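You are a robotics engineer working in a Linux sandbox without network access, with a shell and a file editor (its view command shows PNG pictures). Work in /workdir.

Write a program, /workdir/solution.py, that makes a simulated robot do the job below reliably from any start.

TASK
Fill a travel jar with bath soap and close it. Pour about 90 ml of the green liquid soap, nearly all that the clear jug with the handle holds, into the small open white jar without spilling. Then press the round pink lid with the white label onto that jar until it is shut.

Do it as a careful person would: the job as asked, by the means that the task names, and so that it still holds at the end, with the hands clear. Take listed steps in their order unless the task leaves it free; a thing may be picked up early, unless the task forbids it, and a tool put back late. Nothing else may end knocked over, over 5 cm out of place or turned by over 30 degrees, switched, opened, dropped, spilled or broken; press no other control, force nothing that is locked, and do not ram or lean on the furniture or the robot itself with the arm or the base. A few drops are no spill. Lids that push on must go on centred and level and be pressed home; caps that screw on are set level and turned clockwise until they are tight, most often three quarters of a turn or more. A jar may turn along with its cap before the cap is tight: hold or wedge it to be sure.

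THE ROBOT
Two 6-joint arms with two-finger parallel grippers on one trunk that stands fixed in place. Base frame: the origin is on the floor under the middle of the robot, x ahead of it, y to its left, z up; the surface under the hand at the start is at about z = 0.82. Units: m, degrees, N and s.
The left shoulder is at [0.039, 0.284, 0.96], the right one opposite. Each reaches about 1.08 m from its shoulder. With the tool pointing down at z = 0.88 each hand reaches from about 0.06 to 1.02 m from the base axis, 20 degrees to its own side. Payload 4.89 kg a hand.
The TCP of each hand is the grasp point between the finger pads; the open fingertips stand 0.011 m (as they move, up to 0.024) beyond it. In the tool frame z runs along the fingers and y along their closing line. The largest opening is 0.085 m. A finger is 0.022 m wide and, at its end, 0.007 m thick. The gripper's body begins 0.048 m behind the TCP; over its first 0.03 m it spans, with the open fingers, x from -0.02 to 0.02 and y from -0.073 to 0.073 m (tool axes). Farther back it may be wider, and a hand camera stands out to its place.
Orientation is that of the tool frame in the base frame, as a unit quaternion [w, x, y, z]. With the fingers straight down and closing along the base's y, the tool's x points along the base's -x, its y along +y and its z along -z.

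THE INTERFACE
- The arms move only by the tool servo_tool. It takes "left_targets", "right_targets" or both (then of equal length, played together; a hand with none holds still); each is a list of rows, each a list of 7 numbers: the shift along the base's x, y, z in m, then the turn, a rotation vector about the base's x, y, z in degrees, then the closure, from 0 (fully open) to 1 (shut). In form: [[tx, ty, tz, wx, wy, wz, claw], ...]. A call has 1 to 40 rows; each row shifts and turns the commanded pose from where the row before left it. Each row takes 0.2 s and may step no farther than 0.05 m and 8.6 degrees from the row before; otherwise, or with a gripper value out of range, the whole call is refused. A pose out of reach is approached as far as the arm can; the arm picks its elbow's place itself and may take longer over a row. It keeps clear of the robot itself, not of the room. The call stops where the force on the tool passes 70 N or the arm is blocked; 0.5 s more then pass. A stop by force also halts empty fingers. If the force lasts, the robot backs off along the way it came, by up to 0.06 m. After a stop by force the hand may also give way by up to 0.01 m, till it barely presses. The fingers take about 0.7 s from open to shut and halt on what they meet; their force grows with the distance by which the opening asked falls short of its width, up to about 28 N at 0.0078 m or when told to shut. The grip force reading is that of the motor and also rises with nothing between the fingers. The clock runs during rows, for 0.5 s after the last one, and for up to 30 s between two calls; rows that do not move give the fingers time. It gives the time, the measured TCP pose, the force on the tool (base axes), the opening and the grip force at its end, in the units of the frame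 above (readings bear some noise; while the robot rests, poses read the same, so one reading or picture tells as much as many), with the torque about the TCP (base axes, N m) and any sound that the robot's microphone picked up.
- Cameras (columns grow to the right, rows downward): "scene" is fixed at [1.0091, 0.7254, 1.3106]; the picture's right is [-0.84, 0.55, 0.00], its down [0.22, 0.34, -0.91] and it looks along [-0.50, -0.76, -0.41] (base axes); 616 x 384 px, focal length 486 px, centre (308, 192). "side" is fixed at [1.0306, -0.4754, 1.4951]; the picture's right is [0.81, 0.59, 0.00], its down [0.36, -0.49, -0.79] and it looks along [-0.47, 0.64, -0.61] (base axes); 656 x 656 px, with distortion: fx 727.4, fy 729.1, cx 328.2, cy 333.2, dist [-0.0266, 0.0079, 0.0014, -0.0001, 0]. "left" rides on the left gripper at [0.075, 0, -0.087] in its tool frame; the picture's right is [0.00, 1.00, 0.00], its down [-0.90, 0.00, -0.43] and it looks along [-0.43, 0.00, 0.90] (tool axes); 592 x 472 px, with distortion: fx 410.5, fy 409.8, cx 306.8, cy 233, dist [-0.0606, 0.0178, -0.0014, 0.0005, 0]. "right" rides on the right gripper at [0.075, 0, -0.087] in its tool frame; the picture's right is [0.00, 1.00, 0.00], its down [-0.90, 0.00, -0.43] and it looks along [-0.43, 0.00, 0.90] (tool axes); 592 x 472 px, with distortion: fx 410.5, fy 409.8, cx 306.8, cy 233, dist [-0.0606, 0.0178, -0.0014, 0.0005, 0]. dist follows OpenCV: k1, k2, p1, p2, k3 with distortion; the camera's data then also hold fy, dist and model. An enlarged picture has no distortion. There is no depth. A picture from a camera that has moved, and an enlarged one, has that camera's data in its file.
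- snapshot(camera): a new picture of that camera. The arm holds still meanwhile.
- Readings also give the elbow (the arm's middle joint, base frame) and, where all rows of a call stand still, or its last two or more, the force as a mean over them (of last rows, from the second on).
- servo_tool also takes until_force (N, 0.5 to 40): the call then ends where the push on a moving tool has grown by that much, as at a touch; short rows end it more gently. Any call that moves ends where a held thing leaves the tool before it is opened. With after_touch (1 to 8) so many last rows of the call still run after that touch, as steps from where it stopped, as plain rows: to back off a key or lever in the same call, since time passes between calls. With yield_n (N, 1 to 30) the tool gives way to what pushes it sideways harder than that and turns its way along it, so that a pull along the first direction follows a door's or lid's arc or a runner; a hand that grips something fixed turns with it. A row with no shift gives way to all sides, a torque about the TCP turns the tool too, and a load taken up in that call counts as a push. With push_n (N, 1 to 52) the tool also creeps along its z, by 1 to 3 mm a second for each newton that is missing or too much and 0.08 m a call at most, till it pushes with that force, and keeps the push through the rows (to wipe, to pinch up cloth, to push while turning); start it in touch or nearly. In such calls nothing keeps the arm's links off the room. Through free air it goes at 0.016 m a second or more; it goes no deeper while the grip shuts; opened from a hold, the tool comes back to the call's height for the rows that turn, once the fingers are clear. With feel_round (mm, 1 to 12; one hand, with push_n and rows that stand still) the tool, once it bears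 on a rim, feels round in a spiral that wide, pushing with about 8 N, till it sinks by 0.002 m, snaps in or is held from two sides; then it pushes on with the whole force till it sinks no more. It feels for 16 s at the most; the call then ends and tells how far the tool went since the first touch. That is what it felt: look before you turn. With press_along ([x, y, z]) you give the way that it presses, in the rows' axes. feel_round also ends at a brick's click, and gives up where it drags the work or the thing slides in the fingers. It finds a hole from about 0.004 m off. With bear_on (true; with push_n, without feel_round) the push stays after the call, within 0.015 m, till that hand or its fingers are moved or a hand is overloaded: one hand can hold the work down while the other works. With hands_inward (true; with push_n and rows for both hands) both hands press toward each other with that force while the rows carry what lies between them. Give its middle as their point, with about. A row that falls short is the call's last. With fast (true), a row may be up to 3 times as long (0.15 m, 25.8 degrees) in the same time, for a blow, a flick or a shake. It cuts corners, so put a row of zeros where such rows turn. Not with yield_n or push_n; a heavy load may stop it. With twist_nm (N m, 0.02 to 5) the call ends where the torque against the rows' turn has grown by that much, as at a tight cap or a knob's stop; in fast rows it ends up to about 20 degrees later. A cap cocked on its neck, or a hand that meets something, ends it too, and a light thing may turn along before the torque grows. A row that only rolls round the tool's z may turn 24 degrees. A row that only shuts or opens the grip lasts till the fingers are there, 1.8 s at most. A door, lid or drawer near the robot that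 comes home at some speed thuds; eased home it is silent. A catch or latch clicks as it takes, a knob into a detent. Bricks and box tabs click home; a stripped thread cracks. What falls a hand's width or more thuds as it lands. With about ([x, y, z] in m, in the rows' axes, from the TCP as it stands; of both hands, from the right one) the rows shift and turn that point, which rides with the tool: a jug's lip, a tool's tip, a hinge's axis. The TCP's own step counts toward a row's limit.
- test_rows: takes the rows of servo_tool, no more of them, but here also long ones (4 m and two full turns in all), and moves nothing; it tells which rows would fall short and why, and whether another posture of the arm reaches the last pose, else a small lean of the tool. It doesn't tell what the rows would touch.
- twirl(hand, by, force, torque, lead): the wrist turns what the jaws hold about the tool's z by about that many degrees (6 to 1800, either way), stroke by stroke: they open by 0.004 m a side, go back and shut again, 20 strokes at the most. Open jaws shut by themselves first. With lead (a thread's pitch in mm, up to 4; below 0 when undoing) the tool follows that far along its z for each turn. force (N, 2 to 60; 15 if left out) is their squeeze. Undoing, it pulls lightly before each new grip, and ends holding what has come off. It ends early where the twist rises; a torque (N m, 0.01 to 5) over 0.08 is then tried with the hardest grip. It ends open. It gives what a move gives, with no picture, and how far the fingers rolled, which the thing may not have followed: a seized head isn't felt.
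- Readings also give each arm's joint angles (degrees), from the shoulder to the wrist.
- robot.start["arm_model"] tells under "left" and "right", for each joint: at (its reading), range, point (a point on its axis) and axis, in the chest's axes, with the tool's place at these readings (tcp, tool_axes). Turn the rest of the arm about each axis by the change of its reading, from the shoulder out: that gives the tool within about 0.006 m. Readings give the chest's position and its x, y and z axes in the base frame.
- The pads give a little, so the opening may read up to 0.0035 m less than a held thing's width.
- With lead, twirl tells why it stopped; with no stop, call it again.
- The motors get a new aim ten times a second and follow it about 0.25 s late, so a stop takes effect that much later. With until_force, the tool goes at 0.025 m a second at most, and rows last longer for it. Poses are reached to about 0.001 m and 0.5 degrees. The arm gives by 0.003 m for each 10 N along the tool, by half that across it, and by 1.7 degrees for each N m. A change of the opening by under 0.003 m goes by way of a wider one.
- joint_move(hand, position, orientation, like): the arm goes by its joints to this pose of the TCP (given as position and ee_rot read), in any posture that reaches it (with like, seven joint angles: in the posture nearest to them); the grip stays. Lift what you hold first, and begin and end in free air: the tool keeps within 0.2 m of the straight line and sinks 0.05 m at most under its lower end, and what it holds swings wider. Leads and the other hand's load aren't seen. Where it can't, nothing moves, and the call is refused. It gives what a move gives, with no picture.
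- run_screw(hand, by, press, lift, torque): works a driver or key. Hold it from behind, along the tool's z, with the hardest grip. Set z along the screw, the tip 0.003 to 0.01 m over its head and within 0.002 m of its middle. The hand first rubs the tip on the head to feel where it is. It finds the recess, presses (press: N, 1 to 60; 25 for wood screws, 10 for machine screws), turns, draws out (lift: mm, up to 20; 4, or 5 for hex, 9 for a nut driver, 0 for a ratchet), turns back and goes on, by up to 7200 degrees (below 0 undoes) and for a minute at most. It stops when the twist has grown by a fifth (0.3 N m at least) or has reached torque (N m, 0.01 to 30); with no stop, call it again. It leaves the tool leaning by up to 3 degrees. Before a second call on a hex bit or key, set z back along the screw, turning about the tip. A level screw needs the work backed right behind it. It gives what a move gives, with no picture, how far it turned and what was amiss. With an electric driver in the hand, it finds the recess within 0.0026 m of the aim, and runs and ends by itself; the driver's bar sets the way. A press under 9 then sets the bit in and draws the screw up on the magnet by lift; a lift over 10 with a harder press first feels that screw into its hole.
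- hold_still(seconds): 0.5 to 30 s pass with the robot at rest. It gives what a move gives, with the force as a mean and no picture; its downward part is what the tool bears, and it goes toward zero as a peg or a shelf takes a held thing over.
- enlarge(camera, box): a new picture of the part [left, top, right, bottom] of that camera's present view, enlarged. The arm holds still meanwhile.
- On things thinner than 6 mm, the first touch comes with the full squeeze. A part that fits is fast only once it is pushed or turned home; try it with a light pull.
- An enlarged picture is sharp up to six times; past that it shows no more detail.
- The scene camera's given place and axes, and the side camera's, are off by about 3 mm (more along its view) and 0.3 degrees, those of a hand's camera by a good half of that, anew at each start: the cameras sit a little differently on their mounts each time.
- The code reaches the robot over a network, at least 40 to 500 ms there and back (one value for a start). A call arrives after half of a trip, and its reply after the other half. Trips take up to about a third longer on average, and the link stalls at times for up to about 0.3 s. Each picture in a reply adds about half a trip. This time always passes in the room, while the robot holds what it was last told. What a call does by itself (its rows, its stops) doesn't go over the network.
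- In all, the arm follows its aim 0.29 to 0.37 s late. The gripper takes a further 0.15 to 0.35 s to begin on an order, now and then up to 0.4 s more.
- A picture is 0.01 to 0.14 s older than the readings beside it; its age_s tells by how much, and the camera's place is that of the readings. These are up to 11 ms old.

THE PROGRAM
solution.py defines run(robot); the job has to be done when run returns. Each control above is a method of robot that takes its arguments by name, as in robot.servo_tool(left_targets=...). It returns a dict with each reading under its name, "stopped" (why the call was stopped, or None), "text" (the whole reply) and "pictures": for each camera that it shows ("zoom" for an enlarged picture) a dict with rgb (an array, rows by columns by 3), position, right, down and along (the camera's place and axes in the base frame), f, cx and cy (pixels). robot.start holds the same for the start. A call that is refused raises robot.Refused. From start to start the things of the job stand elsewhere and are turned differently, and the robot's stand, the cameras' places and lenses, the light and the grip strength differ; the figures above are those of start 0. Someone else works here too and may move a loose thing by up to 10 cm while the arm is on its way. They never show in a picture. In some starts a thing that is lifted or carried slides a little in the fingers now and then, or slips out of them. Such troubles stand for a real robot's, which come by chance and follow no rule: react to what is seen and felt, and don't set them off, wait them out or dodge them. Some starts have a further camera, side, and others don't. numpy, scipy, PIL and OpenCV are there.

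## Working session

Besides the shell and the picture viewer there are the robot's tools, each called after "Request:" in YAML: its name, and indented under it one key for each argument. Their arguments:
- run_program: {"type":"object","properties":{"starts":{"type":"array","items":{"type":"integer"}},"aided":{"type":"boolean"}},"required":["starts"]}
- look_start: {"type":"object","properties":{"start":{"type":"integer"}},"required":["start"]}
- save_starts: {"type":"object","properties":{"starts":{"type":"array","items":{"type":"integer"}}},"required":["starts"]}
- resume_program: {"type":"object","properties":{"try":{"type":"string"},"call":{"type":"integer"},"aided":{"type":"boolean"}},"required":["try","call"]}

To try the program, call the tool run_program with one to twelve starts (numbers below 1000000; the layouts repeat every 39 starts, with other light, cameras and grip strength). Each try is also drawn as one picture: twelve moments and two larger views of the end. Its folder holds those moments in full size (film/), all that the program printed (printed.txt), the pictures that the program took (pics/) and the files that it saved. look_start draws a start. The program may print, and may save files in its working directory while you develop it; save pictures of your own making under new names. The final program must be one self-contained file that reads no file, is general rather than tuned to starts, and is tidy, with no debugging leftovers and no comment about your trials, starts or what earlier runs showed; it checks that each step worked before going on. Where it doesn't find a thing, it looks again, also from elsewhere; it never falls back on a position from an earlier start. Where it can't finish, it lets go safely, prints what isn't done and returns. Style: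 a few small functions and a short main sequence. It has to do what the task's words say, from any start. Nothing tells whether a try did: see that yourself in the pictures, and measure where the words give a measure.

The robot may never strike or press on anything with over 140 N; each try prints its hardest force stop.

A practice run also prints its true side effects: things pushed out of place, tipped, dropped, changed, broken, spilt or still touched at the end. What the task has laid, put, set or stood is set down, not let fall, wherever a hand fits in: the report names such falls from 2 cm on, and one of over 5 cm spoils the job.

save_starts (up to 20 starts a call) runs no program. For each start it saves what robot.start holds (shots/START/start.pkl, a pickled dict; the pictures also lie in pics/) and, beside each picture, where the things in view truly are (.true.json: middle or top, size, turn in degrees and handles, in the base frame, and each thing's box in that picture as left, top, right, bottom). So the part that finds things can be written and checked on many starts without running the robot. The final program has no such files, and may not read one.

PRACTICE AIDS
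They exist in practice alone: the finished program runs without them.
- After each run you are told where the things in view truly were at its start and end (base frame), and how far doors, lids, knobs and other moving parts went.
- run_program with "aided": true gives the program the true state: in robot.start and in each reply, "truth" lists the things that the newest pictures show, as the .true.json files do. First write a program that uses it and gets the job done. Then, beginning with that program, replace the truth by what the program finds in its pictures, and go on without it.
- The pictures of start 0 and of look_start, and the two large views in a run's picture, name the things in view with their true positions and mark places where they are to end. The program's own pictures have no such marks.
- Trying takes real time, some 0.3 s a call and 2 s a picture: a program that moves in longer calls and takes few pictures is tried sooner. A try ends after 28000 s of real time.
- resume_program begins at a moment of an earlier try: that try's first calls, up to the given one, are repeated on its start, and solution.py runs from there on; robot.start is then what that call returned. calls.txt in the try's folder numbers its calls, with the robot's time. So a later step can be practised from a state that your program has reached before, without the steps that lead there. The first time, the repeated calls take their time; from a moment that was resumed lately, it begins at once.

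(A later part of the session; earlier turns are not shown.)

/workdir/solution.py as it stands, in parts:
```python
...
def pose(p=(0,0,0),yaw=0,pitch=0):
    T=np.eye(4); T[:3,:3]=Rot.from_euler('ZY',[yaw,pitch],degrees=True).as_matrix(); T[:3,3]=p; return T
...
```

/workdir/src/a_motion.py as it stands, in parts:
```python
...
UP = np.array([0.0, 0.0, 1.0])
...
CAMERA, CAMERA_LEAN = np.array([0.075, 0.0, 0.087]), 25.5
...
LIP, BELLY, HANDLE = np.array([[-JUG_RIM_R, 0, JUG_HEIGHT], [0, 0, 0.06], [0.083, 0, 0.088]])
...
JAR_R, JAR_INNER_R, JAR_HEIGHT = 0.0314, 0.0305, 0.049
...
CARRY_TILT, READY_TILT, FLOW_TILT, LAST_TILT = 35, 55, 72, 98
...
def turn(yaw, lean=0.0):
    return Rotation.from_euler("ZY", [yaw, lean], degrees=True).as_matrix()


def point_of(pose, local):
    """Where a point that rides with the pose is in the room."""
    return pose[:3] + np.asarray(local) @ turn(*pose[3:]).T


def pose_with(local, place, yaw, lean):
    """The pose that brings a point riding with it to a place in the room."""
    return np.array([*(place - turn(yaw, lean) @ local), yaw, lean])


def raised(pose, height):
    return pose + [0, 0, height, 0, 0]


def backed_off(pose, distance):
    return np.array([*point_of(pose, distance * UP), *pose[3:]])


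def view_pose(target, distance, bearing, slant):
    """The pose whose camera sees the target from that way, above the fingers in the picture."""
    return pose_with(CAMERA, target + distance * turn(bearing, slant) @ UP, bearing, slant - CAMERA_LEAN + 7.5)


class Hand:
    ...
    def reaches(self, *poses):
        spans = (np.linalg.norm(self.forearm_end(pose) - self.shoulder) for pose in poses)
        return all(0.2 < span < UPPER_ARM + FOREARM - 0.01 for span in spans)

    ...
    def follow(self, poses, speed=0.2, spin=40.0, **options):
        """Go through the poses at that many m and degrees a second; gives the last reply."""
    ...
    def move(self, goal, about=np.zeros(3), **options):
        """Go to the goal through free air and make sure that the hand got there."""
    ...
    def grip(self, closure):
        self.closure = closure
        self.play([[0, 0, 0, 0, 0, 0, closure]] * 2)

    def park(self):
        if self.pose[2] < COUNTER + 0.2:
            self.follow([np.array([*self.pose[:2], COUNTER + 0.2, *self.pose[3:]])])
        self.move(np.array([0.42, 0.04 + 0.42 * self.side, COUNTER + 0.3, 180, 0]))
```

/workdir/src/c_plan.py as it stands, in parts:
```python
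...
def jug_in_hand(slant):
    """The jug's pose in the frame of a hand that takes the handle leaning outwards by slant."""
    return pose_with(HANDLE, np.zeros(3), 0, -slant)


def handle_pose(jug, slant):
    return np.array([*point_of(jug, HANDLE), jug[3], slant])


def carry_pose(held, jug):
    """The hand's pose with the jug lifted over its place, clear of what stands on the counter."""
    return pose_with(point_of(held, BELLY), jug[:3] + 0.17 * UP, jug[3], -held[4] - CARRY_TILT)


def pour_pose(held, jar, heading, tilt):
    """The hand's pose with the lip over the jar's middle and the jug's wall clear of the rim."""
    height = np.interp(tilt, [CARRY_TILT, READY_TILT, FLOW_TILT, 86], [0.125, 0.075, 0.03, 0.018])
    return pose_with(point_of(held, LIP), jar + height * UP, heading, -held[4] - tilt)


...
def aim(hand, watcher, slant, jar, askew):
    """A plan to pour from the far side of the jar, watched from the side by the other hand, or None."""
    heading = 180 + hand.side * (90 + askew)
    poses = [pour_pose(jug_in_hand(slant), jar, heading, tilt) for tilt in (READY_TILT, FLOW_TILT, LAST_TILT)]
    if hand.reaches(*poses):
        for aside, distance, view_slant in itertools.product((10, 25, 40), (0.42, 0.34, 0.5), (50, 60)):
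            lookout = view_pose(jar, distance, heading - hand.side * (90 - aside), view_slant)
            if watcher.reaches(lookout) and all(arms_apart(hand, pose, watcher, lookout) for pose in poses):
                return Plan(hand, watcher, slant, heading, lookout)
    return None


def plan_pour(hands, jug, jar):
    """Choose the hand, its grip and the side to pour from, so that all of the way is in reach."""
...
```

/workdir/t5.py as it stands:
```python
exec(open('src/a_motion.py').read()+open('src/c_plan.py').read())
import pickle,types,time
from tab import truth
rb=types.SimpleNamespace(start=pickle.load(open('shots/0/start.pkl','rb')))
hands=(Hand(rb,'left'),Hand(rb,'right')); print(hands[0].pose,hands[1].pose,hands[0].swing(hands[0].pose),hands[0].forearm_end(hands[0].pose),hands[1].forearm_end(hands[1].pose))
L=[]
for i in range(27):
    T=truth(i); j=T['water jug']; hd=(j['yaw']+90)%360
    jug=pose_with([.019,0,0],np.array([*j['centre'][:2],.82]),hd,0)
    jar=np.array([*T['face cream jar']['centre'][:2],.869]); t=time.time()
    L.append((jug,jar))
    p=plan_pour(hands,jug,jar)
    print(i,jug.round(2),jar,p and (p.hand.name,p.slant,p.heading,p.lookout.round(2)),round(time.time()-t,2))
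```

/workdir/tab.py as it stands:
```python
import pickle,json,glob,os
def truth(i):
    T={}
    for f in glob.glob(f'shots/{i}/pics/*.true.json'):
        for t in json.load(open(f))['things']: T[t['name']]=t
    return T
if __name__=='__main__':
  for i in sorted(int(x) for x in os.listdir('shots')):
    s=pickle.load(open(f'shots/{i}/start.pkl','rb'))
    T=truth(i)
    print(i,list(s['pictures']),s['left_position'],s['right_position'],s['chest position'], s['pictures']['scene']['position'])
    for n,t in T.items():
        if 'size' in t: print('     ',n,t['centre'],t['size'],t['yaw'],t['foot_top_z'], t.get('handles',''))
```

```bash
cd /workdir; sed -i 's/(0.42, 0.34, 0.5), (50, 60))/(0.42, 0.5, 0.58), (52, 60))/' src/c_plan.py; python t5.py | awk '{print $1}' >/dev/null; python t5.py | grep -v "'left', 30, 270"
cat > src/b0.py <<'E'
def project(view, points):
    """The pixels of points of the room."""
    rays = np.asarray(points) - view["position"]
    depth = np.maximum(rays @ view["along"], 1e-3)
    x, y = np.clip([rays @ view["right"] / depth, rays @ view["down"] / depth], -1.5, 1.5)
    k1, k2, p1, p2, k3 = view.get("dist", [0] * 5)
    rr = x * x + y * y
    gain = 1 + rr * (k1 + rr * (k2 + rr * k3))
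    x, y = x * gain + 2 * p1 * x * y + p2 * (rr + 2 * x * x), y * gain + p1 * (rr + 2 * y * y) + 2 * p2 * x * y
    return view["cx"] + view["f"] * x, view["cy"] + view.get("fy", view["f"]) * y


def sample(view, image, points):
    u, v = project(view, points)
    return ndimage.map_coordinates(image, [v - 0.5, u - 0.5], order=1, cval=np.nan)


def ring(middle, radius, angles):
    return middle + np.asarray(radius)[..., None, None] * np.stack([np.cos(angles), np.sin(angles), 0 * angles], -1)

def zoom(hand, target, size):
    view = dict(hand.robot.start["pictures"][hand.name], position=hand.pose[:3] + hand.axes @ CAMERA)
    view["down"], view["right"], view["along"] = -(hand.axes @ turn(0, CAMERA_LEAN)).T
    u, v = project(view, target)
    half = view["f"] * size / ((target - view["position"]) @ view["along"])
    rows, columns = view["rgb"].shape[:2]
    box = np.clip([u - half, v - half, u + half, v + half], 0, [columns, rows] * 2)
    r = hand.robot.enlarge(camera=hand.name, box=box.astype(int).tolist())
    return r["pictures"]["zoom"]

def quick_rim(c, jar):
    g = ndimage.gaussian_filter(c['rgb'].mean(2), 1); A=np.linspace(0,2*np.pi,90)
    def cost(p):
        s=sample(c,g,ring(jar+[*p,0],JAR_R+np.array([-.001,0,.001]),A)); return -np.nanmean(np.minimum(s[1]-s[0],s[1]-s[2]))
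    w=np.arange(-.008,.008,.0005)
    return jar+[*min(itertools.product(w,w),key=cost),0]

def depth_of(c, rim, heading, side):
    im=c['rgb'].astype(float); gr=np.log(im[...,1]+5)-np.log(im[...,0]+5)
    d=rim-c['position']; a=np.arctan2(d[1],d[0])+side*np.radians(np.linspace(15,40,25))
    zs=np.arange(.001,.04,.0001)
    pr=np.nanmedian(sample(c,gr,ring(rim,JAR_INNER_R,a)-zs[:,None,None]*UP),axis=1)
    hit=pr>pr[10:40].mean()+.08
    return zs[np.argmax(hit)] if hit.any() else .049
E
cat > src/log.py <<'E'


# ================= development logging
import json as _json, time as _time
np.set_printoptions(precision=4, suppress=True, linewidth=200)
TRUTH = {}
class _Logged:
    def __init__(s, robot):
        s._r = robot; s.start = robot.start; s.Refused = robot.Refused; s.n = 0; s.last = robot.start; s.pics = []
        s.note(robot.start, 'start')
    def note(s, r, name):
        for t in r.get('truth') or []: TRUTH[t['name']] = t
        keep = {k: TRUTH.get(k) for k in ('water jug', 'face cream jar', 'lid')}
        for cam in r['pictures']:
            s.pics.append(dict(n=s.n, cam=cam, truth=keep, fresh=[t['name'] for t in r.get('truth') or []], tag=name,
                               pos=list(map(float, r['pictures'][cam]['position'])),
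                               hands={h: [s.last[h + '_position'], s.last[h + '_ee_rot'], s.last[h + '_gripper_width']] for h in ('left', 'right')}))
            _json.dump(s.pics, open('piclog.json', 'w'))
    def __getattr__(s, name):
        def call(**kw):
            import sys
            r = getattr(s._r, name)(**kw); s.n += 1
            f = sys._getframe(1); st = []
            while f and f.f_code.co_name != 'run': st.append(f.f_code.co_name); f = f.f_back
            if 'time_s' in r: s.last = r
            s.note(r, '<'.join(st))
            h = 'left' if 'left_targets' in kw else 'right' if 'right_targets' in kw else kw.get('camera', '')
            line = f'#{s.n} {name[:5]} {h} [{"<".join(st[-3:])}]'
            if 'time_s' in r and h:
                extra = [l[:110] for l in r['text'].split('\n') if not l.startswith(('left_', 'right_', 'chest', 'time_s', 'left joints', 'right joints'))]
                line += f" t={r['time_s']} p={r[h+'_position']} w={r[h+'_gripper_width']} F={r[h+'_wrist_force']} q={[round(q) for q in r[h+'_joint angles'][3:]]} {extra or ''}"
            for t in r.get('truth') or []:
                if t['name'] in ('water jug', 'face cream jar', 'lid'):
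                    key = (t['centre'], t['yaw'], t['tilt'])
                    if s.__dict__.get(t['name']) != key:
                        s.__dict__[t['name']] = key; line += f" | {t['name'][-3:]} {key}"
                        for g in ('left', 'right'):
                            w, x, y, z = s.last[g + '_ee_rot']; A = Rotation.from_quat([x, y, z, w]).as_matrix() * [1, -1, -1]
                            d = A.T @ (np.array(t['centre']) - s.last[g + '_position'])
                            if np.linalg.norm(d) < .09: line += f" in {g} {(d*1000).round(1)} lean {np.degrees(np.arctan2(-A[2,0],A[2,2])):.1f}"
            print(line)
            return r
        return call
_run = run
def run(robot):
    t = _time.process_time()
    _run(_Logged(robot))
    print('cpu', _time.process_time() - t, '\n' + ' ' * 1600)
E
cat > src/p3.py <<'E'
def t_jug():
    j=TRUTH['water jug']; return pose_with([.019,0,0],np.array([*j['centre'][:2],.82]),(j['yaw']+90)%360,0)
def t_jar(): return np.array([*TRUTH['face cream jar']['centre'][:2],.869])
def t_lid(): return np.array([*TRUTH['lid']['centre'][:2],.8295])
def top_look(hand,target,dist):
    for b in (180,180+hand.side*45,180+hand.side*90,180+hand.side*120):
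        p=view_pose(target,dist,b,0)
        if hand.reaches(p): break
    hand.move(p); hand.robot.snapshot(camera=hand.name)
def run(robot):
    hands=L,R=Hand(robot,'left'),Hand(robot,'right')
    R.move(pose_with(CAMERA,np.array([.58,-.2,1.34]),180,-6)); robot.snapshot(camera='right')
    L.move(pose_with(CAMERA,np.array([.58,.25,1.34]),180,-6)); robot.snapshot(camera='left')
    R.park()
    top_look(L,t_jug()[:3]+.021*UP,.38); zoom(L,t_jug()[:3]+.021*UP,.13)
    jug,jar=t_jug(),t_jar()
    plan=plan_pour(hands,jug,jar); H,W=plan.hand,plan.watcher
    print('PLAN',H.name,plan[2:])
    W.park()
    held=jug_in_hand(plan.slant); H.closure=.4
    for k in range(3):
        jug=t_jug(); grasp=handle_pose(jug,plan.slant)
        H.move(raised(backed_off(grasp,.07),.06)); H.move(backed_off(grasp,.07)); robot.snapshot(camera=H.name)
        if np.allclose(jug,t_jug()): break
        print('MOVED jug')
    H.follow([grasp],speed=.025,until_force=6); robot.snapshot(camera=H.name)
    H.grip(1); robot.snapshot(camera=H.name)
    B=point_of(held,BELLY)
    H.move(raised(grasp,.07),speed=.06)
    H.move(carry_pose(held,jug),B,speed=.1,spin=25); robot.snapshot(camera=H.name)
    H.move(pour_pose(held,jar,plan.heading,READY_TILT),B,speed=.12,spin=30); robot.snapshot(camera=H.name)
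    W.move(plan.lookout); robot.snapshot(camera=W.name)
    if not np.allclose(jar,t_jar()): print('MOVED jar'); jar=t_jar()
    zoom(W,point_of(H.pose,B),.11)
    rim=quick_rim(zoom(W,jar,.05),jar); print('RIM',rim-jar)
    tilt=FLOW_TILT; LP=point_of(held,LIP)
    H.move(pour_pose(held,jar,plan.heading,tilt),LP,speed=.04,spin=10)
    zoom(W,point_of(H.pose,B),.11)
    ml=0
    while ml<88 and tilt<100:
        tilt+=np.clip((90-ml)/12,.7,4)
        H.follow([pour_pose(held,jar,plan.heading,tilt)],speed=.02,spin=2)
        robot.hold_still(seconds=1)
        d=depth_of(zoom(W,jar,.05),rim,plan.heading,H.side); ml=(.049-d)*2640
        print('POUR',round(tilt,1),round(ml,1))
    H.move(pour_pose(held,jar,plan.heading,FLOW_TILT),LP,speed=.05,spin=15)
    H.move(pour_pose(held,jar,plan.heading,READY_TILT),LP,speed=.05,spin=15)
    d=depth_of(zoom(W,jar,.05),rim,plan.heading,H.side); print('POURED',(.049-d)*2640)
    W.park()
    H.move(carry_pose(held,jug),B); H.move(raised(grasp,.07),B); H.move(raised(grasp,.015)); robot.snapshot(camera=H.name)
    H.follow([raised(grasp,-.01)],speed=.012,until_force=4)
    H.grip(.4); H.move(backed_off(H.pose,.07)); H.park()
    R.closure=0
    for k in range(3):
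        lid=t_lid()
        R.move(np.array([*lid[:2],1.0,180,0])); robot.snapshot(camera='right')
        R.move(np.array([*lid[:2],.89,180,0])); robot.snapshot(camera='right')
        if np.allclose(lid,t_lid()): break
        print('MOVED lid')
    R.move(np.array([*lid[:2],.84,180,0]),speed=.05)
    R.grip(1); robot.snapshot(camera='right')
    R.move(raised(R.pose,.16),speed=.1); robot.snapshot(camera='right')
    jar=t_jar()
    R.move(np.array([jar[0]+.03,jar[1],1.0,180,0])); robot.snapshot(camera='right')
    jar=t_jar()
    k=int(round(robot.start['left_position'][0]*1e4))
    err=np.array([[.002,0],[0,.003],[-.004,0],[.003,.003]][k%4]); print('OFFSET',err)
    off=(np.array(TRUTH['lid']['centre'])-R.pose[:3])[:2]-err
    R.move(np.array([*(jar[:2]-off),.897,180,0]),speed=.08); robot.snapshot(camera='right')
    R.follow([raised(R.pose,-.03)],speed=.006,until_force=22); robot.snapshot(camera='right')
    R.grip(0)
    R.move(raised(R.pose,.08),speed=.08); robot.snapshot(camera='right')
_r0=run
def run(robot):
    try: _r0(robot)
    except Trouble as e: print('TROUBLE',e); robot.snapshot(camera='left'); robot.snapshot(camera='right'); robot.snapshot(camera='scene')
E
cat src/a_motion.py src/b0.py src/c_plan.py src/p3.py src/log.py > solution.py; python -c "import solution"
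```

```text
[  0.5175   0.2151   1.2083 180.      -0.    ] [  0.6309  -0.2418   1.1169 180.      -0.    ] -8.62179786837789 [0.41863006 0.23009115 1.4503    ] [ 0.53119309 -0.24945068  1.3589    ]
0 [7.10e-01 3.00e-01 8.20e-01 3.36e+02 0.00e+00] [ 0.748 -0.034  0.869] ('left', 15, 270, array([ 5.3e-01, -7.0e-02,  1.1e+00,  1.9e+02,  3.4e+01])) 0.0
2 [ 7.10e-01 -1.00e-02  8.20e-01  1.65e+02  0.00e+00] [ 0.888 -0.263  0.869] ('right', 30, 90, array([  0.66,  -0.16,   1.06, 155.  ,  42.  ])) 0.01
8 [  0.73   0.28   0.82 167.     0.  ] [ 0.873 -0.228  0.869] None 0.01
10 [ 6.10e-01 -5.00e-02  8.20e-01  2.79e+02  0.00e+00] [ 0.739 -0.015  0.869] ('right', 30, 90, array([4.90e-01, 3.00e-02, 1.06e+00, 1.70e+02, 4.20e+01])) 0.0
15 [6.20e-01 8.00e-02 8.20e-01 3.48e+02 0.00e+00] [0.798 0.079 0.869] None 0.02
16 [6.90e-01 1.00e-01 8.20e-01 1.11e+02 0.00e+00] [0.802 0.043 0.869] ('right', 0, 75, array([6.00e-01, 1.40e-01, 1.10e+00, 1.55e+02, 3.40e+01])) 0.02
24 [  0.66   0.31   0.82 134.     0.  ] [ 0.795 -0.077  0.869] ('left', 15, 285, array([ 6.00e-01, -1.70e-01,  1.10e+00,  2.05e+02,  3.40e+01])) 0.01
```

Request:
run_program:
  starts: [0,1,2,3,5,7,10,15,17,22]
  aided: true

```text
start 0: the program ran to its end; ended at 110 s after 73 calls; force stops 0; side effects: none; picture: runs/006_start0/film.png
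truly, at the start (base frame, m): water jug middle [0.726, 0.288, 0.883], turned -114.0 degrees; face cream jar middle [0.748, -0.034, 0.845], turned -166.0 degrees; lid middle [0.75, -0.18, 0.825], turned 0.0 degrees; jewelry cleaner start key middle [0.99, -0.208, 0.87], slid to -0.0 (shut 0.0, open 0.002); gold ring middle [0.94, -0.13, 0.823], turned 0.0 degrees
truly, at the end (base frame, m): water jug middle [0.733, 0.285, 0.883], turned -115.0 degrees; face cream jar middle [0.748, -0.034, 0.845], turned -166.0 degrees; lid middle [0.752, -0.032, 0.872], turned 0.0 degrees; sponge middle [0.95, 0.06, 0.836]; gold ring middle [0.94, -0.13, 0.823], turned 0.0 degrees; jewelry cleaner start key middle [0.99, -0.208, 0.87], slid to -0.0 (shut 0.0, open 0.002); curling iron clamp middle [1.054, 0.0, 0.869], turned to -0.0 degrees (shut 0.0, open 18.0); sink stopper middle [0.92, 0.215, 0.835], turned 0.0 degrees; curling iron middle [1.075, 0.0, 0.843], turned -180.0 degrees; jewelry cleaner middle [1.061, -0.22, 0.87], turned -90.0 degrees; hair dryer switch middle [0.983, 0.252, 0.865], slid to -0.0 (shut 0.0, open 0.012); jewelry cleaner lid middle [1.079, -0.221, 0.926], turned to -0.0 degrees (shut 0.0, open 105.0); silver bangle middle [0.95, -0.37, 0.824], turned 0.0 degrees
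truly, parts that move: jewelry cleaner start key slides from 0 (shut) to 2 (open) mm: -0 at the start, -0 to -0 on the way, -0 at the end; hair dryer switch slides from 0 (shut) to 12 (open) mm: -0 at the start, -0 to -0 on the way, -0 at the end; makeup drawer slides from 0 (shut) to 370 (open) mm: 0 at the start, 0 to 0 on the way, 0 at the end; curling iron clamp turns from 0 (shut) to 18 (open) degrees: -0 at the start, -0 to -0 on the way, -0 at the end; jewelry cleaner lid turns from 0 (shut) to 105 (open) degrees: -0 at the start, -0 to -0 on the way, -0 at the end; hair drawer slides from 0 (shut) to 370 (open) mm: 0 at the start, 0 to 0 on the way, 0 at the end
.003 0.003]
#67 servo right [play<follow<move] t=101.8 p=[0.752, -0.0308, 0.8969] w=0.0721 F=[1.0, -0.1, -0.2] q=[61, 107, 90, 20]  | lid ([0.751, -0.031, 0.881], 0.0, 0) in right [  1.1   0.2 -15.9] lean 0.2
#68 snaps right []
#69 servo right [play<follow] t=106.3 p=[0.7525, -0.0309, 0.8894] w=0.0721 F=[0.7, 0.3, 1.5] q=[61, 107, 90, 20] ['stopped in row 18 (right hand): the force on the tool changed by as much as was asked; the commanded pose now '] | lid ([0.752, -0.031, 0.874], 0.0, 2) in right [  0.5  -0.  -15.4] lean -0.1
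#70 snaps right []
#71 servo right [play<grip] t=108.3 p=[0.7518, -0.0317, 0.8883] w=0.0849 F=[-0.2, 1.0, -0.3] q=[62, 108, 90, 20]  | lid ([0.752, -0.032, 0.872], 0.0, 9) in right [ -0.1   0.3 -16.3] lean 0.2
#72 servo right [play<follow<move] t=110.1 p=[0.7517, -0.0317, 0.969] w=0.0849 F=[0.7, -0.8, -1.1] q=[55, 98, 90, 20] 
#73 snaps right []
cpu 0.721593358

start 1: the program ran to its end; ended at 165 s after 79 calls; force stops 0; side effects: spilled 96 ml or g; something was spilt; picture: runs/006_start1/film.png
truly, at the start (base frame, m): water jug middle [0.624, 0.231, 0.883], turned -19.0 degrees; face cream jar middle [0.744, -0.05, 0.845], turned 90.0 degrees; lid middle [0.7, -0.18, 0.825], turned 0.0 degrees; sink stopper middle [0.87, 0.215, 0.835], turned 0.0 degrees
truly, at the end (base frame, m): water jug middle [0.621, 0.221, 0.883], turned -18.0 degrees; face cream jar middle [0.744, -0.05, 0.845], turned 90.0 degrees; lid middle [0.749, -0.046, 0.872], turned 10.0 degrees; gold ring middle [0.89, -0.13, 0.823], turned 0.0 degrees; sponge middle [0.9, 0.06, 0.836]; jewelry cleaner start key middle [0.94, -0.208, 0.87], slid to -0.0 (shut 0.0, open 0.002); curling iron clamp middle [1.004, 0.0, 0.869], turned to -0.0 degrees (shut 0.0, open 18.0); sink stopper middle [0.87, 0.215, 0.835], turned 0.0 degrees; curling iron middle [1.025, 0.0, 0.843], turned -180.0 degrees; jewelry cleaner middle [1.011, -0.22, 0.87], turned -90.0 degrees; silver bangle middle [0.9, -0.37, 0.824], turned 0.0 degrees; curling iron cord middle [1.163, 0.033, 0.841]
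truly, parts that move: hair dryer switch slides from 0 (shut) to 12 (open) mm: -0 at the start, -0 to -0 on the way, -0 at the end; makeup drawer slides from 0 (shut) to 370 (open) mm: 0 at the start, 0 to 0 on the way, 0 at the end; jewelry cleaner start key slides from 0 (shut) to 2 (open) mm: -0 at the start, -0 to -0 on the way, -0 at the end; jewelry cleaner lid turns from 0 (shut) to 105 (open) degrees: -0 at the start, -0 to -0 on the way, -0 at the end; curling iron clamp turns from 0 (shut) to 18 (open) degrees: -0 at the start, -0 to -0 on the way, -0 at the end; hair drawer slides from 0 (shut) to 370 (open) mm: 0 at the start, 0 to 0 on the way, 0 at the end; curling iron switch slides from 0 (shut) to 12 (open) mm: 0 at the start, 0 to 0 on the way, 0 at the end
0.898] w=0.071 F=[0.4, -0.4, -0.8] q=[64, 109, 90, 19]  | lid ([0.747, -0.046, 0.881], 10.0, 0) in right [  1.1   0.3 -17. ] lean 0.2
#74 snaps right []
#75 servo right [play<follow] t=159.2 p=[0.7494, -0.0455, 0.89] w=0.071 F=[0.3, 0.4, 2.4] q=[64, 109, 90, 19] ['stopped in row 19 (right hand): the force on the tool changed by as much as was asked; the commanded pose now '] | lid ([0.749, -0.046, 0.873], 11.0, 2) in right [  0.5   0.4 -17. ] lean 0.5
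#76 snaps right [] | lid ([0.749, -0.046, 0.874], 11.0, 2) in right [  0.5   0.4 -16. ] lean 0.5
#77 servo right [play<grip] t=161.9 p=[0.7486, -0.0463, 0.8892] w=0.0851 F=[0.4, 1.2, -0.7] q=[64, 109, 90, 18]  | lid ([0.749, -0.046, 0.872], 10.0, 10) in right [ -0.3  -0.4 -17.2] lean 0.3
#78 servo right [play<follow<move] t=164.1 p=[0.7481, -0.0468, 0.9693] w=0.0851 F=[0.7, 0.1, 0.1] q=[57, 99, 90, 18] 
#79 snaps right []
cpu 1.146514764

start 2: the program ran to its end; ended at 126 s after 74 calls; force stops 0; side effects: none; picture: runs/006_start2/film.png
truly, at the start (base frame, m): water jug middle [0.69, -0.001, 0.883], turned 75.0 degrees; face cream jar middle [0.888, -0.263, 0.845], turned -89.0 degrees; hand towel middle [0.38, -0.666, 1.06], its own corners [[0.569, -0.655, 0.871], [0.193, -0.661, 0.874], [0.195, -0.685, 0.902], [0.554, -0.682, 0.905]], 5% lying open; lid middle [0.75, -0.18, 0.825], turned 0.0 degrees
truly, at the end (base frame, m): water jug middle [0.689, -0.002, 0.883], turned 74.0 degrees; face cream jar middle [0.89, -0.264, 0.845], turned -89.0 degrees; lid middle [0.89, -0.264, 0.868], turned 1.0 degrees; jewelry cleaner start key middle [0.99, -0.208, 0.87], slid to -0.0 (shut 0.0, open 0.002); silver bangle middle [0.95, -0.37, 0.824], turned 0.0 degrees; jewelry cleaner lid middle [1.079, -0.221, 0.926], turned to -0.0 degrees (shut 0.0, open 105.0); gold ring middle [0.94, -0.13, 0.823], turned 0.0 degrees; jewelry cleaner middle [1.061, -0.22, 0.87], turned -90.0 degrees; hair drawer middle [0.816, -0.3, 0.669], slid to 0.0 (shut 0.0, open 0.37); curling iron clamp middle [1.054, 0.0, 0.869], turned to -0.0 degrees (shut 0.0, open 18.0); sponge middle [0.95, 0.06, 0.836]; curling iron middle [1.075, 0.0,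 0.843], turned -180.0 degrees; nail lamp timer key middle [1.11, -0.54, 0.906], slid to -0.0 (shut 0.0, open 0.002); nail lamp tray middle [1.09, -0.54, 0.827], slid to 0.0 (shut 0.0, open 0.105); nail lamp middle [1.109, -0.54, 0.863], turned -90.0 degrees; jewelry cleaner cord middle [1.27, -0.274, 0.875]
truly, parts that move: curling iron clamp turns from 0 (shut) to 18 (open) degrees: -0 at the start, -0 to -0 on the way, -0 at the end; hair dryer switch slides from 0 (shut) to 12 (open) mm: -0 at the start, -0 to -0 on the way, -0 at the end; jewelry cleaner start key slides from 0 (shut) to 2 (open) mm: -0 at the start, -0 to -0 on the way, -0 at the end; hair drawer slides from 0 (shut) to 370 (open) mm: 0 at the start, 0 to 0 on the way, 0 at the end; jewelry cleaner lid turns from 0 (shut) to 105 (open) degrees: -0 at the start, -0 to -0 on the way, -0 at the end; curling iron switch slides from 0 (shut) to 12 (open) mm: 0 at the start, 0 to 0 on the way, 0 at the end; nail lamp timer key slides from 0 (shut) to 2 (open) mm: -0 at the start, -0 to -0 on the way, -0 at the end; nail lamp tray slides from 0 (shut) to 105 (open) mm: 0 at the start, 0 to 0 on the way, 0 at the end
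 -0.264, 0.882], 1.0, 0) in right [ -0.6  -0.1 -16.6] lean 0.0
#70 servo right [play<follow] t=120.9 p=[0.8889, -0.2635, 0.8844] w=0.0719 F=[0.8, 1.5, 2.5] q=[47, 102, 90, 1] ['heard: snap', 'stopped in row 24 (right hand): the force on the tool changed by as much as was asked; the commanded pose now '] | jar ([0.89, -0.263, 0.845], -89.0, 0) in right [ -0.7  -0.5 -39.4] lean 0.6 | lid ([0.89, -0.263, 0.868], 1.0, 0) in right [ -0.9  -0.5 -16.4] lean 0.6
#71 snaps right [] | jar ([0.89, -0.264, 0.845], -89.0, 0) in right [ -0.7   0.5 -39.4] lean 0.6 | lid ([0.89, -0.264, 0.868], 1.0, 0) in right [ -0.9   0.5 -16.4] lean 0.6
#72 servo right [play<grip] t=123.0 p=[0.8888, -0.2644, 0.8837] w=0.0852 F=[0.4, 0.2, -0.1] q=[46, 102, 90, 1] 
#73 servo right [play<follow<move] t=125.0 p=[0.8878, -0.2633, 0.9645] w=0.0852 F=[-1.2, -0.1, 1.0] q=[38, 91, 90, 1] 
#74 snaps right []
cpu 0.747840563

start 3: the program ran to its end; ended at 153 s after 79 calls; force stops 0; side effects: none; picture: runs/006_start3/film.png
truly, at the start (base frame, m): water jug middle [0.643, 0.418, 0.883], turned -19.0 degrees; face cream jar middle [0.621, -0.015, 0.845], turned 175.0 degrees; lid middle [0.7, -0.13, 0.825], turned 0.0 degrees
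truly, at the end (base frame, m): water jug middle [0.641, 0.417, 0.883], turned -20.0 degrees; face cream jar middle [0.622, -0.016, 0.845], turned 177.0 degrees; lid middle [0.621, -0.016, 0.869], turned 0.0 degrees; gold ring middle [0.89, -0.08, 0.823], turned 0.0 degrees; sponge middle [0.9, 0.11, 0.836]; jewelry cleaner start key middle [0.94, -0.158, 0.87], slid to -0.0 (shut 0.0, open 0.002); sink stopper middle [0.87, 0.265, 0.835], turned 0.0 degrees; curling iron clamp middle [1.004, 0.05, 0.869], turned to -0.0 degrees (shut 0.0, open 18.0); hair drawer middle [0.766, -0.25, 0.669], slid to 0.0 (shut 0.0, open 0.37); jewelry cleaner middle [1.011, -0.17, 0.87], turned -90.0 degrees; silver bangle middle [0.9, -0.32, 0.824], turned 0.0 degrees; jewelry cleaner lid middle [1.029, -0.171, 0.926], turned to -0.0 degrees (shut 0.0, open 105.0); curling iron middle [1.025, 0.05, 0.843], turned -180.0 degrees
truly, parts that move: hair dryer switch slides from 0 (shut) to 12 (open) mm: -0 at the start, -0 to -0 on the way, -0 at the end; makeup drawer slides from 0 (shut) to 370 (open) mm: 0 at the start, 0 to 0 on the way, 0 at the end; washcloth drawer slides from 0 (shut) to 370 (open) mm: -0 at the start, -0 to -0 on the way, -0 at the end; jewelry cleaner start key slides from 0 (shut) to 2 (open) mm: -0 at the start, -0 to -0 on the way, -0 at the end; hair drawer slides from 0 (shut) to 370 (open) mm: 0 at the start, 0 to 0 on the way, 0 at the end; jewelry cleaner lid turns from 0 (shut) to 105 (open) degrees: -0 at the start, -0 to -0 on the way, -0 at the end; curling iron clamp turns from 0 (shut) to 18 (open) degrees: -0 at the start, -0 to -0 on the way, -0 at the end
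) in right [  0.   -0.4 -16.5] lean -0.3
#74 snaps right []
#75 servo right [play<follow] t=147.5 p=[0.6247, -0.0164, 0.8893] w=0.0721 F=[-0.4, 1.5, 2.2] q=[84, 118, 90, 24] ['stopped in row 18 (right hand): the force on the tool changed by as much as was asked; the commanded pose now '] | jar ([0.622, -0.015, 0.845], 176.0, 0) in right [  2.4  -1.1 -44.3] lean -0.3 | lid ([0.624, -0.016, 0.873], 0.0, 7) in right [  0.6  -0.3 -16.3] lean -0.3
#76 snaps right []
#77 servo right [play<grip] t=150.0 p=[0.6238, -0.0169, 0.8891] w=0.0851 F=[0.3, -0.2, 0.1] q=[84, 117, 90, 24]  | jar ([0.622, -0.016, 0.845], 177.0, 0) in right [  1.5  -1.2 -44.1] lean -0.3 | lid ([0.621, -0.016, 0.869], 0.0, 0) in right [  2.7  -1.  -20.1] lean -0.3
#78 servo right [play<follow<move] t=152.3 p=[0.6225, -0.0163, 0.9679] w=0.0851 F=[0.1, 0.6, 0.1] q=[79, 108, 90, 24] 
#79 snaps right []
cpu 0.8610148519999999

start 5: the program ran to its end; ended at 111 s after 79 calls; force stops 0; side effects: spilled 105 ml or g; something was spilt; picture: runs/006_start5/film.png
truly, at the start (base frame, m): water jug middle [0.623, 0.114, 0.883], turned -165.0 degrees; face cream jar middle [0.788, 0.013, 0.845], turned 2.0 degrees; lid middle [0.7, -0.18, 0.825], turned 0.0 degrees
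truly, at the end (base frame, m): water jug middle [0.626, 0.113, 0.883], turned -164.0 degrees; face cream jar middle [0.79, 0.013, 0.845], turned 2.0 degrees; lid middle [0.79, 0.013, 0.868], turned 5.0 degrees; sponge middle [0.9, 0.06, 0.836]; gold ring middle [0.89, -0.13, 0.823], turned 0.0 degrees; curling iron clamp middle [1.004, 0.0, 0.869], turned to -0.0 degrees (shut 0.0, open 18.0); sink stopper middle [0.87, 0.215, 0.835], turned 0.0 degrees; curling iron middle [1.025, 0.0, 0.843], turned -180.0 degrees; jewelry cleaner middle [1.011, -0.22, 0.87], turned -90.0 degrees; hair dryer middle [0.913, 0.312, 0.859], turned 150.0 degrees; curling iron cord middle [1.163, 0.033, 0.841]; silver bangle middle [0.9, -0.37, 0.824], turned 0.0 degrees
truly, parts that move: hair dryer switch slides from 0 (shut) to 12 (open) mm: -0 at the start, -0 to -0 on the way, -0 at the end; curling iron clamp turns from 0 (shut) to 18 (open) degrees: -0 at the start, -0 to -0 on the way, -0 at the end; jewelry cleaner start key slides from 0 (shut) to 2 (open) mm: -0 at the start, -0 to -0 on the way, -0 at the end; hair drawer slides from 0 (shut) to 370 (open) mm: 0 at the start, 0 to 0 on the way, 0 at the end; jewelry cleaner lid turns from 0 (shut) to 105 (open) degrees: -0 at the start, -0 to -0 on the way, -0 at the end; curling iron switch slides from 0 (shut) to 12 (open) mm: 0 at the start, 0 to 0 on the way, 0 at the end; hand soap pump slides from 0 (shut) to 12 (open) mm: -0 at the start, -0 to -0 on the way, -0 at the end
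0.   ]
#73 servo right [play<follow<move] t=102.5 p=[0.7901, 0.012, 0.8972] w=0.0716 F=[-0.4, 0.2, -0.3] q=[44, 99, 90, 22]  | lid ([0.791, 0.012, 0.881], 5.0, 0) in right [ -0.9   0.  -16.2] lean 0.1
#74 snaps right []
#75 servo right [play<follow] t=107.7 p=[0.7893, 0.0128, 0.8846] w=0.0716 F=[-0.6, -1.0, 3.4] q=[45, 101, 90, 22] ['heard: snap', 'stopped in row 22 (right hand): the force on the tool changed by as much as was asked; the commanded pose now '] | jar ([0.79, 0.013, 0.845], 2.0, 0) in right [ -0.6  -0.1 -39.6] lean 0.1 | lid ([0.79, 0.013, 0.868], 5.0, 0) in right [ -0.7  -0.2 -16.6] lean 0.1
#76 snaps right []
#77 servo right [play<grip] t=109.3 p=[0.7892, 0.0128, 0.8836] w=0.0852 F=[0.8, -0.1, 0.0] q=[45, 101, 90, 22] 
#78 servo right [play<follow<move] t=111.0 p=[0.789, 0.0133, 0.9633] w=0.0852 F=[-0.3, 0.0, -0.4] q=[36, 91, 90, 22] 
#79 snaps right []
cpu 1.136901293

start 7: the program ran to its end; ended at 96 s after 69 calls; force stops 0; side effects: cream jar/cap is still touched; picture: runs/006_start7/film.png
truly, at the start (base frame, m): water jug middle [0.713, 0.378, 0.883], turned 67.0 degrees; face cream jar middle [0.77, 0.177, 0.845], turned -61.0 degrees; lid middle [0.75, -0.18, 0.825], turned 0.0 degrees
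truly, at the end (base frame, m): water jug middle [0.723, 0.374, 0.883], turned 66.0 degrees; face cream jar middle [0.77, 0.177, 0.845], turned -61.0 degrees; lid middle [0.787, 0.08, 0.983], turned 0.0 degrees; sponge middle [0.95, 0.06, 0.836]; sink stopper middle [0.92, 0.215, 0.835], turned 0.0 degrees; hair dryer switch middle [0.983, 0.252, 0.865], slid to -0.0 (shut 0.0, open 0.012); curling iron clamp middle [1.054, 0.0, 0.869], turned to -0.0 degrees (shut 0.0, open 18.0); gold ring middle [0.94, -0.13, 0.823], turned 0.0 degrees; curling iron middle [1.075, 0.0, 0.843], turned -180.0 degrees; hair dryer middle [0.963, 0.312, 0.859], turned 150.0 degrees; jewelry cleaner start key middle [0.99, -0.208, 0.87], slid to -0.0 (shut 0.0, open 0.002); jewelry cleaner lid middle [1.079, -0.221, 0.926], turned to -0.0 degrees (shut 0.0, open 105.0); jewelry cleaner middle [1.061, -0.22, 0.87], turned -90.0 degrees; makeup drawer middle [0.819, 0.383, 0.671], slid to 0.0 (shut 0.0, open 0.37)
truly, parts that move: hair dryer switch slides from 0 (shut) to 12 (open) mm: -0 at the start, -0 to -0 on the way, -0 at the end; makeup drawer slides from 0 (shut) to 370 (open) mm: 0 at the start, 0 to 0 on the way, 0 at the end; curling iron clamp turns from 0 (shut) to 18 (open) degrees: -0 at the start, -0 to -0 on the way, -0 at the end; jewelry cleaner start key slides from 0 (shut) to 2 (open) mm: -0 at the start, -0 to -0 on the way, -0 at the end; jewelry cleaner lid turns from 0 (shut) to 105 (open) degrees: -0 at the start, -0 to -0 on the way, -0 at the end; hair drawer slides from 0 (shut) to 370 (open) mm: 0 at the start, 0 to 0 on the way, 0 at the end
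6, 0.983], 0.0, 0) in right [ -1.1   0.5 -14.8] lean 0.2
#65 servo right [play<follow<move] t=94.2 p=[0.7856, 0.0781, 0.9974] w=0.0724 F=[0.4, -0.2, 0.7] q=[1, 71, 90, 26] ['right hand out of reach, approached as far as the arm can: row 1 (row 1: joint 3 at its end (1 is at the shoul'] | lid ([0.787, 0.078, 0.983], 0.0, 1) in right [ -1.3   0.2 -14.4] lean 0.5
#66 servo right [play<follow<move] t=95.1 p=[0.7846, 0.0808, 0.9975] w=0.0724 F=[-1.3, 0.4, 0.9] q=[1, 71, 90, 26] ['right hand out of reach, approached as far as the arm can: row 1 (row 1: joint 3 at its end (1 is at the shoul'] | lid ([0.786, 0.081, 0.983], 0.0, 1) in right [ -1.3  -0.1 -14.5] lean 0.5
TROUBLE the right hand does not reach [  0.8    0.18   1.   180.     0.  ]
#67 snaps left []
#68 snaps right [] | lid ([0.787, 0.08, 0.983], 0.0, 1) in right [ -2.3   0.9 -14.5] lean 0.5
#69 snaps scene []
cpu 0.7321870170000001

start 10: the program ran to its end; ended at 143 s after 97 calls; force stops 0; side effects: none; picture: runs/006_start10/film.png
truly, at the start (base frame, m): water jug middle [0.608, -0.065, 0.883], turned -171.0 degrees; face cream jar middle [0.739, -0.015, 0.845], turned -2.0 degrees; lid middle [0.65, -0.23, 0.825], turned 0.0 degrees
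truly, at the end (base frame, m): water jug middle [0.608, -0.066, 0.883], turned -171.0 degrees; face cream jar middle [0.738, -0.016, 0.845], turned -1.0 degrees; lid middle [0.734, -0.016, 0.872], turned 1.0 degrees; sponge middle [0.85, 0.01, 0.836]; gold ring middle [0.84, -0.18, 0.823], turned 0.0 degrees; curling iron clamp middle [0.954, -0.05, 0.869], turned to -0.0 degrees (shut 0.0, open 18.0); sink stopper middle [0.82, 0.165, 0.835], turned 0.0 degrees; hair dryer switch middle [0.883, 0.202, 0.865], slid to -0.0 (shut 0.0, open 0.012); curling iron middle [0.975, -0.05, 0.843], turned -180.0 degrees; jewelry cleaner start key middle [0.89, -0.258, 0.87], slid to -0.0 (shut 0.0, open 0.002); jewelry cleaner lid middle [0.979, -0.271, 0.926], turned to -0.0 degrees (shut 0.0, open 105.0); jewelry cleaner middle [0.961, -0.27, 0.87], turned -90.0 degrees; curling iron switch middle [1.082, -0.05, 0.859], slid to 0.0 (shut 0.0, open 0.012); hair dryer middle [0.863, 0.262, 0.859], turned 150.0 degrees; curling iron cord middle [1.113, -0.017, 0.841]; silver bangle middle [0.85, -0.42, 0.824], turned 0.0 degrees
truly, parts that move: curling iron clamp turns from 0 (shut) to 18 (open) degrees: -0 at the start, -0 to -0 on the way, -0 at the end; hair dryer switch slides from 0 (shut) to 12 (open) mm: -0 at the start, -0 to -0 on the way, -0 at the end; jewelry cleaner start key slides from 0 (shut) to 2 (open) mm: -0 at the start, -0 to -0 on the way, -0 at the end; jewelry cleaner lid turns from 0 (shut) to 105 (open) degrees: -0 at the start, -0 to -0 on the way, -0 at the end; hair drawer slides from 0 (shut) to 370 (open) mm: 0 at the start, 0 to 0 on the way, 0 at the end; curling iron switch slides from 0 (shut) to 12 (open) mm: 0 at the start, 0 to 0 on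 the way, 0 at the end; hand soap pump slides from 0 (shut) to 12 (open) mm: -0 at the start, -0 to -0 on the way, -0 at the end
47] w=0.0719 F=[-0.9, -0.6, 0.0] q=[63, 108, 90, 21]  | lid ([0.733, -0.014, 0.879], 1.0, 1) in right [  1.4  -0.3 -15.7] lean 0.1
#92 snaps right []
#93 servo right [play<follow] t=139.7 p=[0.7351, -0.0158, 0.8877] w=0.0719 F=[0.3, 0.3, 1.1] q=[64, 110, 90, 21] ['stopped in row 17 (right hand): the force on the tool changed by as much as was asked; the commanded pose now '] | jar ([0.739, -0.016, 0.845], -1.0, 0) in right [ -3.6   0.5 -42.7] lean 0.3 | lid ([0.734, -0.016, 0.872], 1.0, 8) in right [  1.2   0.3 -15.7] lean 0.3
#94 snaps right []
#95 servo right [play<grip] t=141.4 p=[0.7348, -0.0169, 0.8866] w=0.0855 F=[-0.5, 0.4, 0.2] q=[64, 110, 90, 21]  | jar ([0.738, -0.016, 0.845], -1.0, 0) in right [ -3.   -0.6 -41.6] lean 0.3
#96 servo right [play<follow<move] t=143.1 p=[0.7362, -0.0164, 0.9653] w=0.0855 F=[0.9, 0.4, -0.3] q=[57, 100, 90, 21] 
#97 snaps right []
cpu 1.050144742

start 15: the program crashed; ended at 10 s after 8 calls; force stops 0; side effects: none; picture: runs/006_start15/film.png
truly, at the start (base frame, m): water jug middle [0.634, 0.077, 0.883], turned -102.0 degrees; face cream jar middle [0.798, 0.079, 0.845], turned -106.0 degrees; lid middle [0.7, -0.18, 0.825], turned 0.0 degrees
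truly, at the end (base frame, m): water jug middle [0.634, 0.077, 0.883], turned -102.0 degrees; face cream jar middle [0.798, 0.079, 0.845], turned -106.0 degrees; hand towel middle [0.33, -0.666, 1.06], its own corners [[0.519, -0.655, 0.871], [0.143, -0.661, 0.874], [0.145, -0.685, 0.902], [0.504, -0.682, 0.905]], 5% lying open; sponge middle [0.9, 0.06, 0.836]; sink stopper middle [0.87, 0.215, 0.835], turned 0.0 degrees; lid middle [0.7, -0.18, 0.825], turned 0.0 degrees; hair dryer switch middle [0.933, 0.252, 0.865], slid to -0.0 (shut 0.0, open 0.012); gold ring middle [0.89, -0.13, 0.823], turned 0.0 degrees; curling iron clamp middle [1.004, 0.0, 0.869], turned to -0.0 degrees (shut 0.0, open 18.0)
truly, parts that move: hair dryer switch slides from 0 (shut) to 12 (open) mm: -0 at the start, -0 to -0 on the way, -0 at the end; curling iron clamp turns from 0 (shut) to 18 (open) degrees: -0 at the start, -0 to -0 on the way, -0 at the end
#1 servo right [play<follow<move] t=1.8 p=[0.6459, -0.2, 1.2469] w=0.0852 F=[-0.9, 0.5, 0.9] q=[43, 62, 89, 8]  | jug ([0.634, 0.077, 0.883], -102.0, 0) | jar ([0.798, 0.079, 0.845], -106.0, 0) | lid ([0.7, -0.18, 0.825], 0.0, 0)
#2 snaps right []
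#3 servo left [play<follow<move] t=3.8 p=[0.6443, 0.2492, 1.2461] w=0.085 F=[-0.3, -0.5, 0.2] q=[48, 63, 90, 3] 
#4 snaps left []
#5 servo right [follow<move<park] t=6.5 p=[0.4189, -0.3813, 1.1173] w=0.0852 F=[0.0, -0.5, 0.3] q=[111, 89, 90, -16] 
#6 servo left [follow<move<top_look] t=8.8 p=[0.6613, 0.0832, 1.1136] w=0.085 F=[-0.3, -0.1, 0.1] q=[40, 61, 85, 15] 
#7 snaps left [top_look]
#8 enlar left [zoom]
Traceback (most recent call last):
  File "solution.py", line 371, in run
    _run(_Logged(robot))
    ~~~~^^^^^^^^^^^^^^^^
  File "solution.py", line 323, in run
    try: _r0(robot)
         ~~~^^^^^^^
  File "solution.py", line 265, in run
    plan=plan_pour(hands,jug,jar); H,W=plan.hand,plan.watcher
                                       ^^^^^^^^^
AttributeError: 'NoneType' object has no attribute 'hand'

start 17: the program ran to its end; ended at 139 s after 75 calls; force stops 0; side effects: none; picture: runs/006_start17/film.png
truly, at the start (base frame, m): water jug middle [0.664, 0.371, 0.883], turned -64.0 degrees; face cream jar middle [0.642, 0.151, 0.845], turned -68.0 degrees; lid middle [0.7, -0.13, 0.825], turned 0.0 degrees
truly, at the end (base frame, m): water jug middle [0.664, 0.373, 0.883], turned -64.0 degrees; face cream jar middle [0.642, 0.151, 0.845], turned -68.0 degrees; lid middle [0.641, 0.156, 0.872], turned 0.0 degrees; sink stopper middle [0.87, 0.265, 0.835], turned 0.0 degrees; sponge middle [0.9, 0.11, 0.836]; hair dryer switch middle [0.933, 0.302, 0.865], slid to -0.0 (shut 0.0, open 0.012); gold ring middle [0.89, -0.08, 0.823], turned 0.0 degrees; curling iron clamp middle [1.004, 0.05, 0.869], turned to -0.0 degrees (shut 0.0, open 18.0); hair dryer middle [0.913, 0.362, 0.859], turned 150.0 degrees; makeup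 drawer middle [0.769, 0.433, 0.671], slid to 0.0 (shut 0.0, open 0.37); curling iron middle [1.025, 0.05, 0.843], turned -180.0 degrees
truly, parts that move: hair dryer switch slides from 0 (shut) to 12 (open) mm: -0 at the start, -0 to -0 on the way, -0 at the end; makeup drawer slides from 0 (shut) to 370 (open) mm: 0 at the start, 0 to 0 on the way, 0 at the end; glass cleaner trigger turns from 0 (shut) to 20 (open) degrees: -0 at the start, -0 to -0 on the way, -0 at the end; washcloth drawer slides from 0 (shut) to 370 (open) mm: -0 at the start, -0 to -0 on the way, -0 at the end; curling iron clamp turns from 0 (shut) to 18 (open) degrees: -0 at the start, -0 to -0 on the way, -0 at the end; jewelry cleaner start key slides from 0 (shut) to 2 (open) mm: -0 at the start, -0 to -0 on the way, -0 at the end; jewelry cleaner lid turns from 0 (shut) to 105 (open) degrees: -0 at the start, -0 to -0 on the way, -0 at the end; hair drawer slides from 0 (shut) to 370 (open) mm: 0 at the start, 0 to 0 on the way, 0 at the end
    0.003]
#69 servo right [play<follow<move] t=129.4 p=[0.6416, 0.1557, 0.8981] w=0.0721 F=[0.3, -0.9, 1.3] q=[54, 104, 90, 36]  | lid ([0.641, 0.156, 0.882], 0.0, 0) in right [  0.7  -0.2 -16.1] lean 0.3
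#70 snaps right []
#71 servo right [play<follow] t=134.7 p=[0.6417, 0.1554, 0.8895] w=0.0721 F=[-0.5, 0.3, 1.0] q=[54, 105, 90, 36] ['stopped in row 20 (right hand): the force on the tool changed by as much as was asked; the commanded pose now '] | lid ([0.641, 0.155, 0.874], 0.0, 0) in right [  0.8   0.3 -15.5] lean 0.5
#72 snaps right []
#73 servo right [play<grip] t=136.9 p=[0.6417, 0.1553, 0.8895] w=0.0853 F=[-0.1, -0.5, -0.3] q=[54, 105, 90, 36]  | lid ([0.641, 0.156, 0.872], 0.0, 10) in right [  0.8  -0.7 -17.5] lean 0.2
#74 servo right [play<follow<move] t=138.9 p=[0.6417, 0.155, 0.968] w=0.0853 F=[-0.2, -0.8, 0.3] q=[46, 95, 90, 36] 
#75 snaps right []
cpu 0.8883064970000001

start 22: the program ran to its end; ended at 126 s after 97 calls; force stops 0; side effects: none; picture: runs/006_start22/film.png
truly, at the start (base frame, m): water jug middle [0.641, 0.171, 0.883], turned 86.0 degrees; face cream jar middle [0.555, 0.018, 0.845], turned -12.0 degrees; lid middle [0.65, -0.18, 0.825], turned 0.0 degrees; jewelry cleaner start key middle [0.89, -0.208, 0.87], slid to -0.0 (shut 0.0, open 0.002); gold ring middle [0.84, -0.13, 0.823], turned 0.0 degrees; sink stopper middle [0.82, 0.215, 0.835], turned 0.0 degrees
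truly, at the end (base frame, m): water jug middle [0.641, 0.17, 0.883], turned 85.0 degrees; face cream jar middle [0.555, 0.018, 0.845], turned -12.0 degrees; lid middle [0.552, 0.018, 0.872], turned -1.0 degrees; sponge middle [0.85, 0.06, 0.836]; gold ring middle [0.84, -0.13, 0.823], turned 0.0 degrees; sink stopper middle [0.82, 0.215, 0.835], turned 0.0 degrees; hair dryer switch middle [0.883, 0.252, 0.865], slid to -0.0 (shut 0.0, open 0.012)
truly, parts that move: jewelry cleaner start key slides from 0 (shut) to 2 (open) mm: -0 at the start, -0 to -0 on the way, -0 at the end; hair dryer switch slides from 0 (shut) to 12 (open) mm: -0 at the start, -0 to -0 on the way, -0 at the end; curling iron clamp turns from 0 (shut) to 18 (open) degrees: -0 at the start, -0 to -0 on the way, -0 at the end; makeup drawer slides from 0 (shut) to 370 (open) mm: 0 at the start, 0 to 0 on the way, 0 at the end; jewelry cleaner lid turns from 0 (shut) to 105 (open) degrees: -0 at the start, -0 to -0 on the way, -0 at the end; hair drawer slides from 0 (shut) to 370 (open) mm: 0 at the start, 0 to 0 on the way, 0 at the end
w=0.0721 F=[-0.2, -0.4, 0.6] q=[91, 120, 90, 30]  | lid ([0.551, 0.018, 0.881], -1.0, 0) in right [  1.7  -0.6 -15.9] lean -0.1
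#92 snaps right []
#93 servo right [play<follow] t=122.6 p=[0.5538, 0.0182, 0.8873] w=0.0721 F=[-0.2, 1.2, 3.2] q=[91, 121, 90, 30] ['stopped in row 18 (right hand): the force on the tool changed by as much as was asked; the commanded pose now '] | lid ([0.553, 0.018, 0.872], -1.0, 6) in right [  0.9   0.2 -15.3] lean 0.2
#94 snaps right [] | lid ([0.552, 0.018, 0.872], -1.0, 6) in right [  1.9   0.2 -15.3] lean 0.2
#95 servo right [play<grip] t=124.3 p=[0.5538, 0.0182, 0.8864] w=0.0852 F=[0.1, 0.3, -0.4] q=[91, 121, 90, 30]  | lid ([0.552, 0.018, 0.872], -1.0, 5) in right [  1.9   0.2 -14.4] lean 0.3
#96 servo right [play<follow<move] t=126.0 p=[0.5536, 0.0183, 0.9672] w=0.0852 F=[0.9, 0.1, -0.6] q=[86, 111, 90, 30] 
#97 snaps right []
cpu 1.0176015340000002
```

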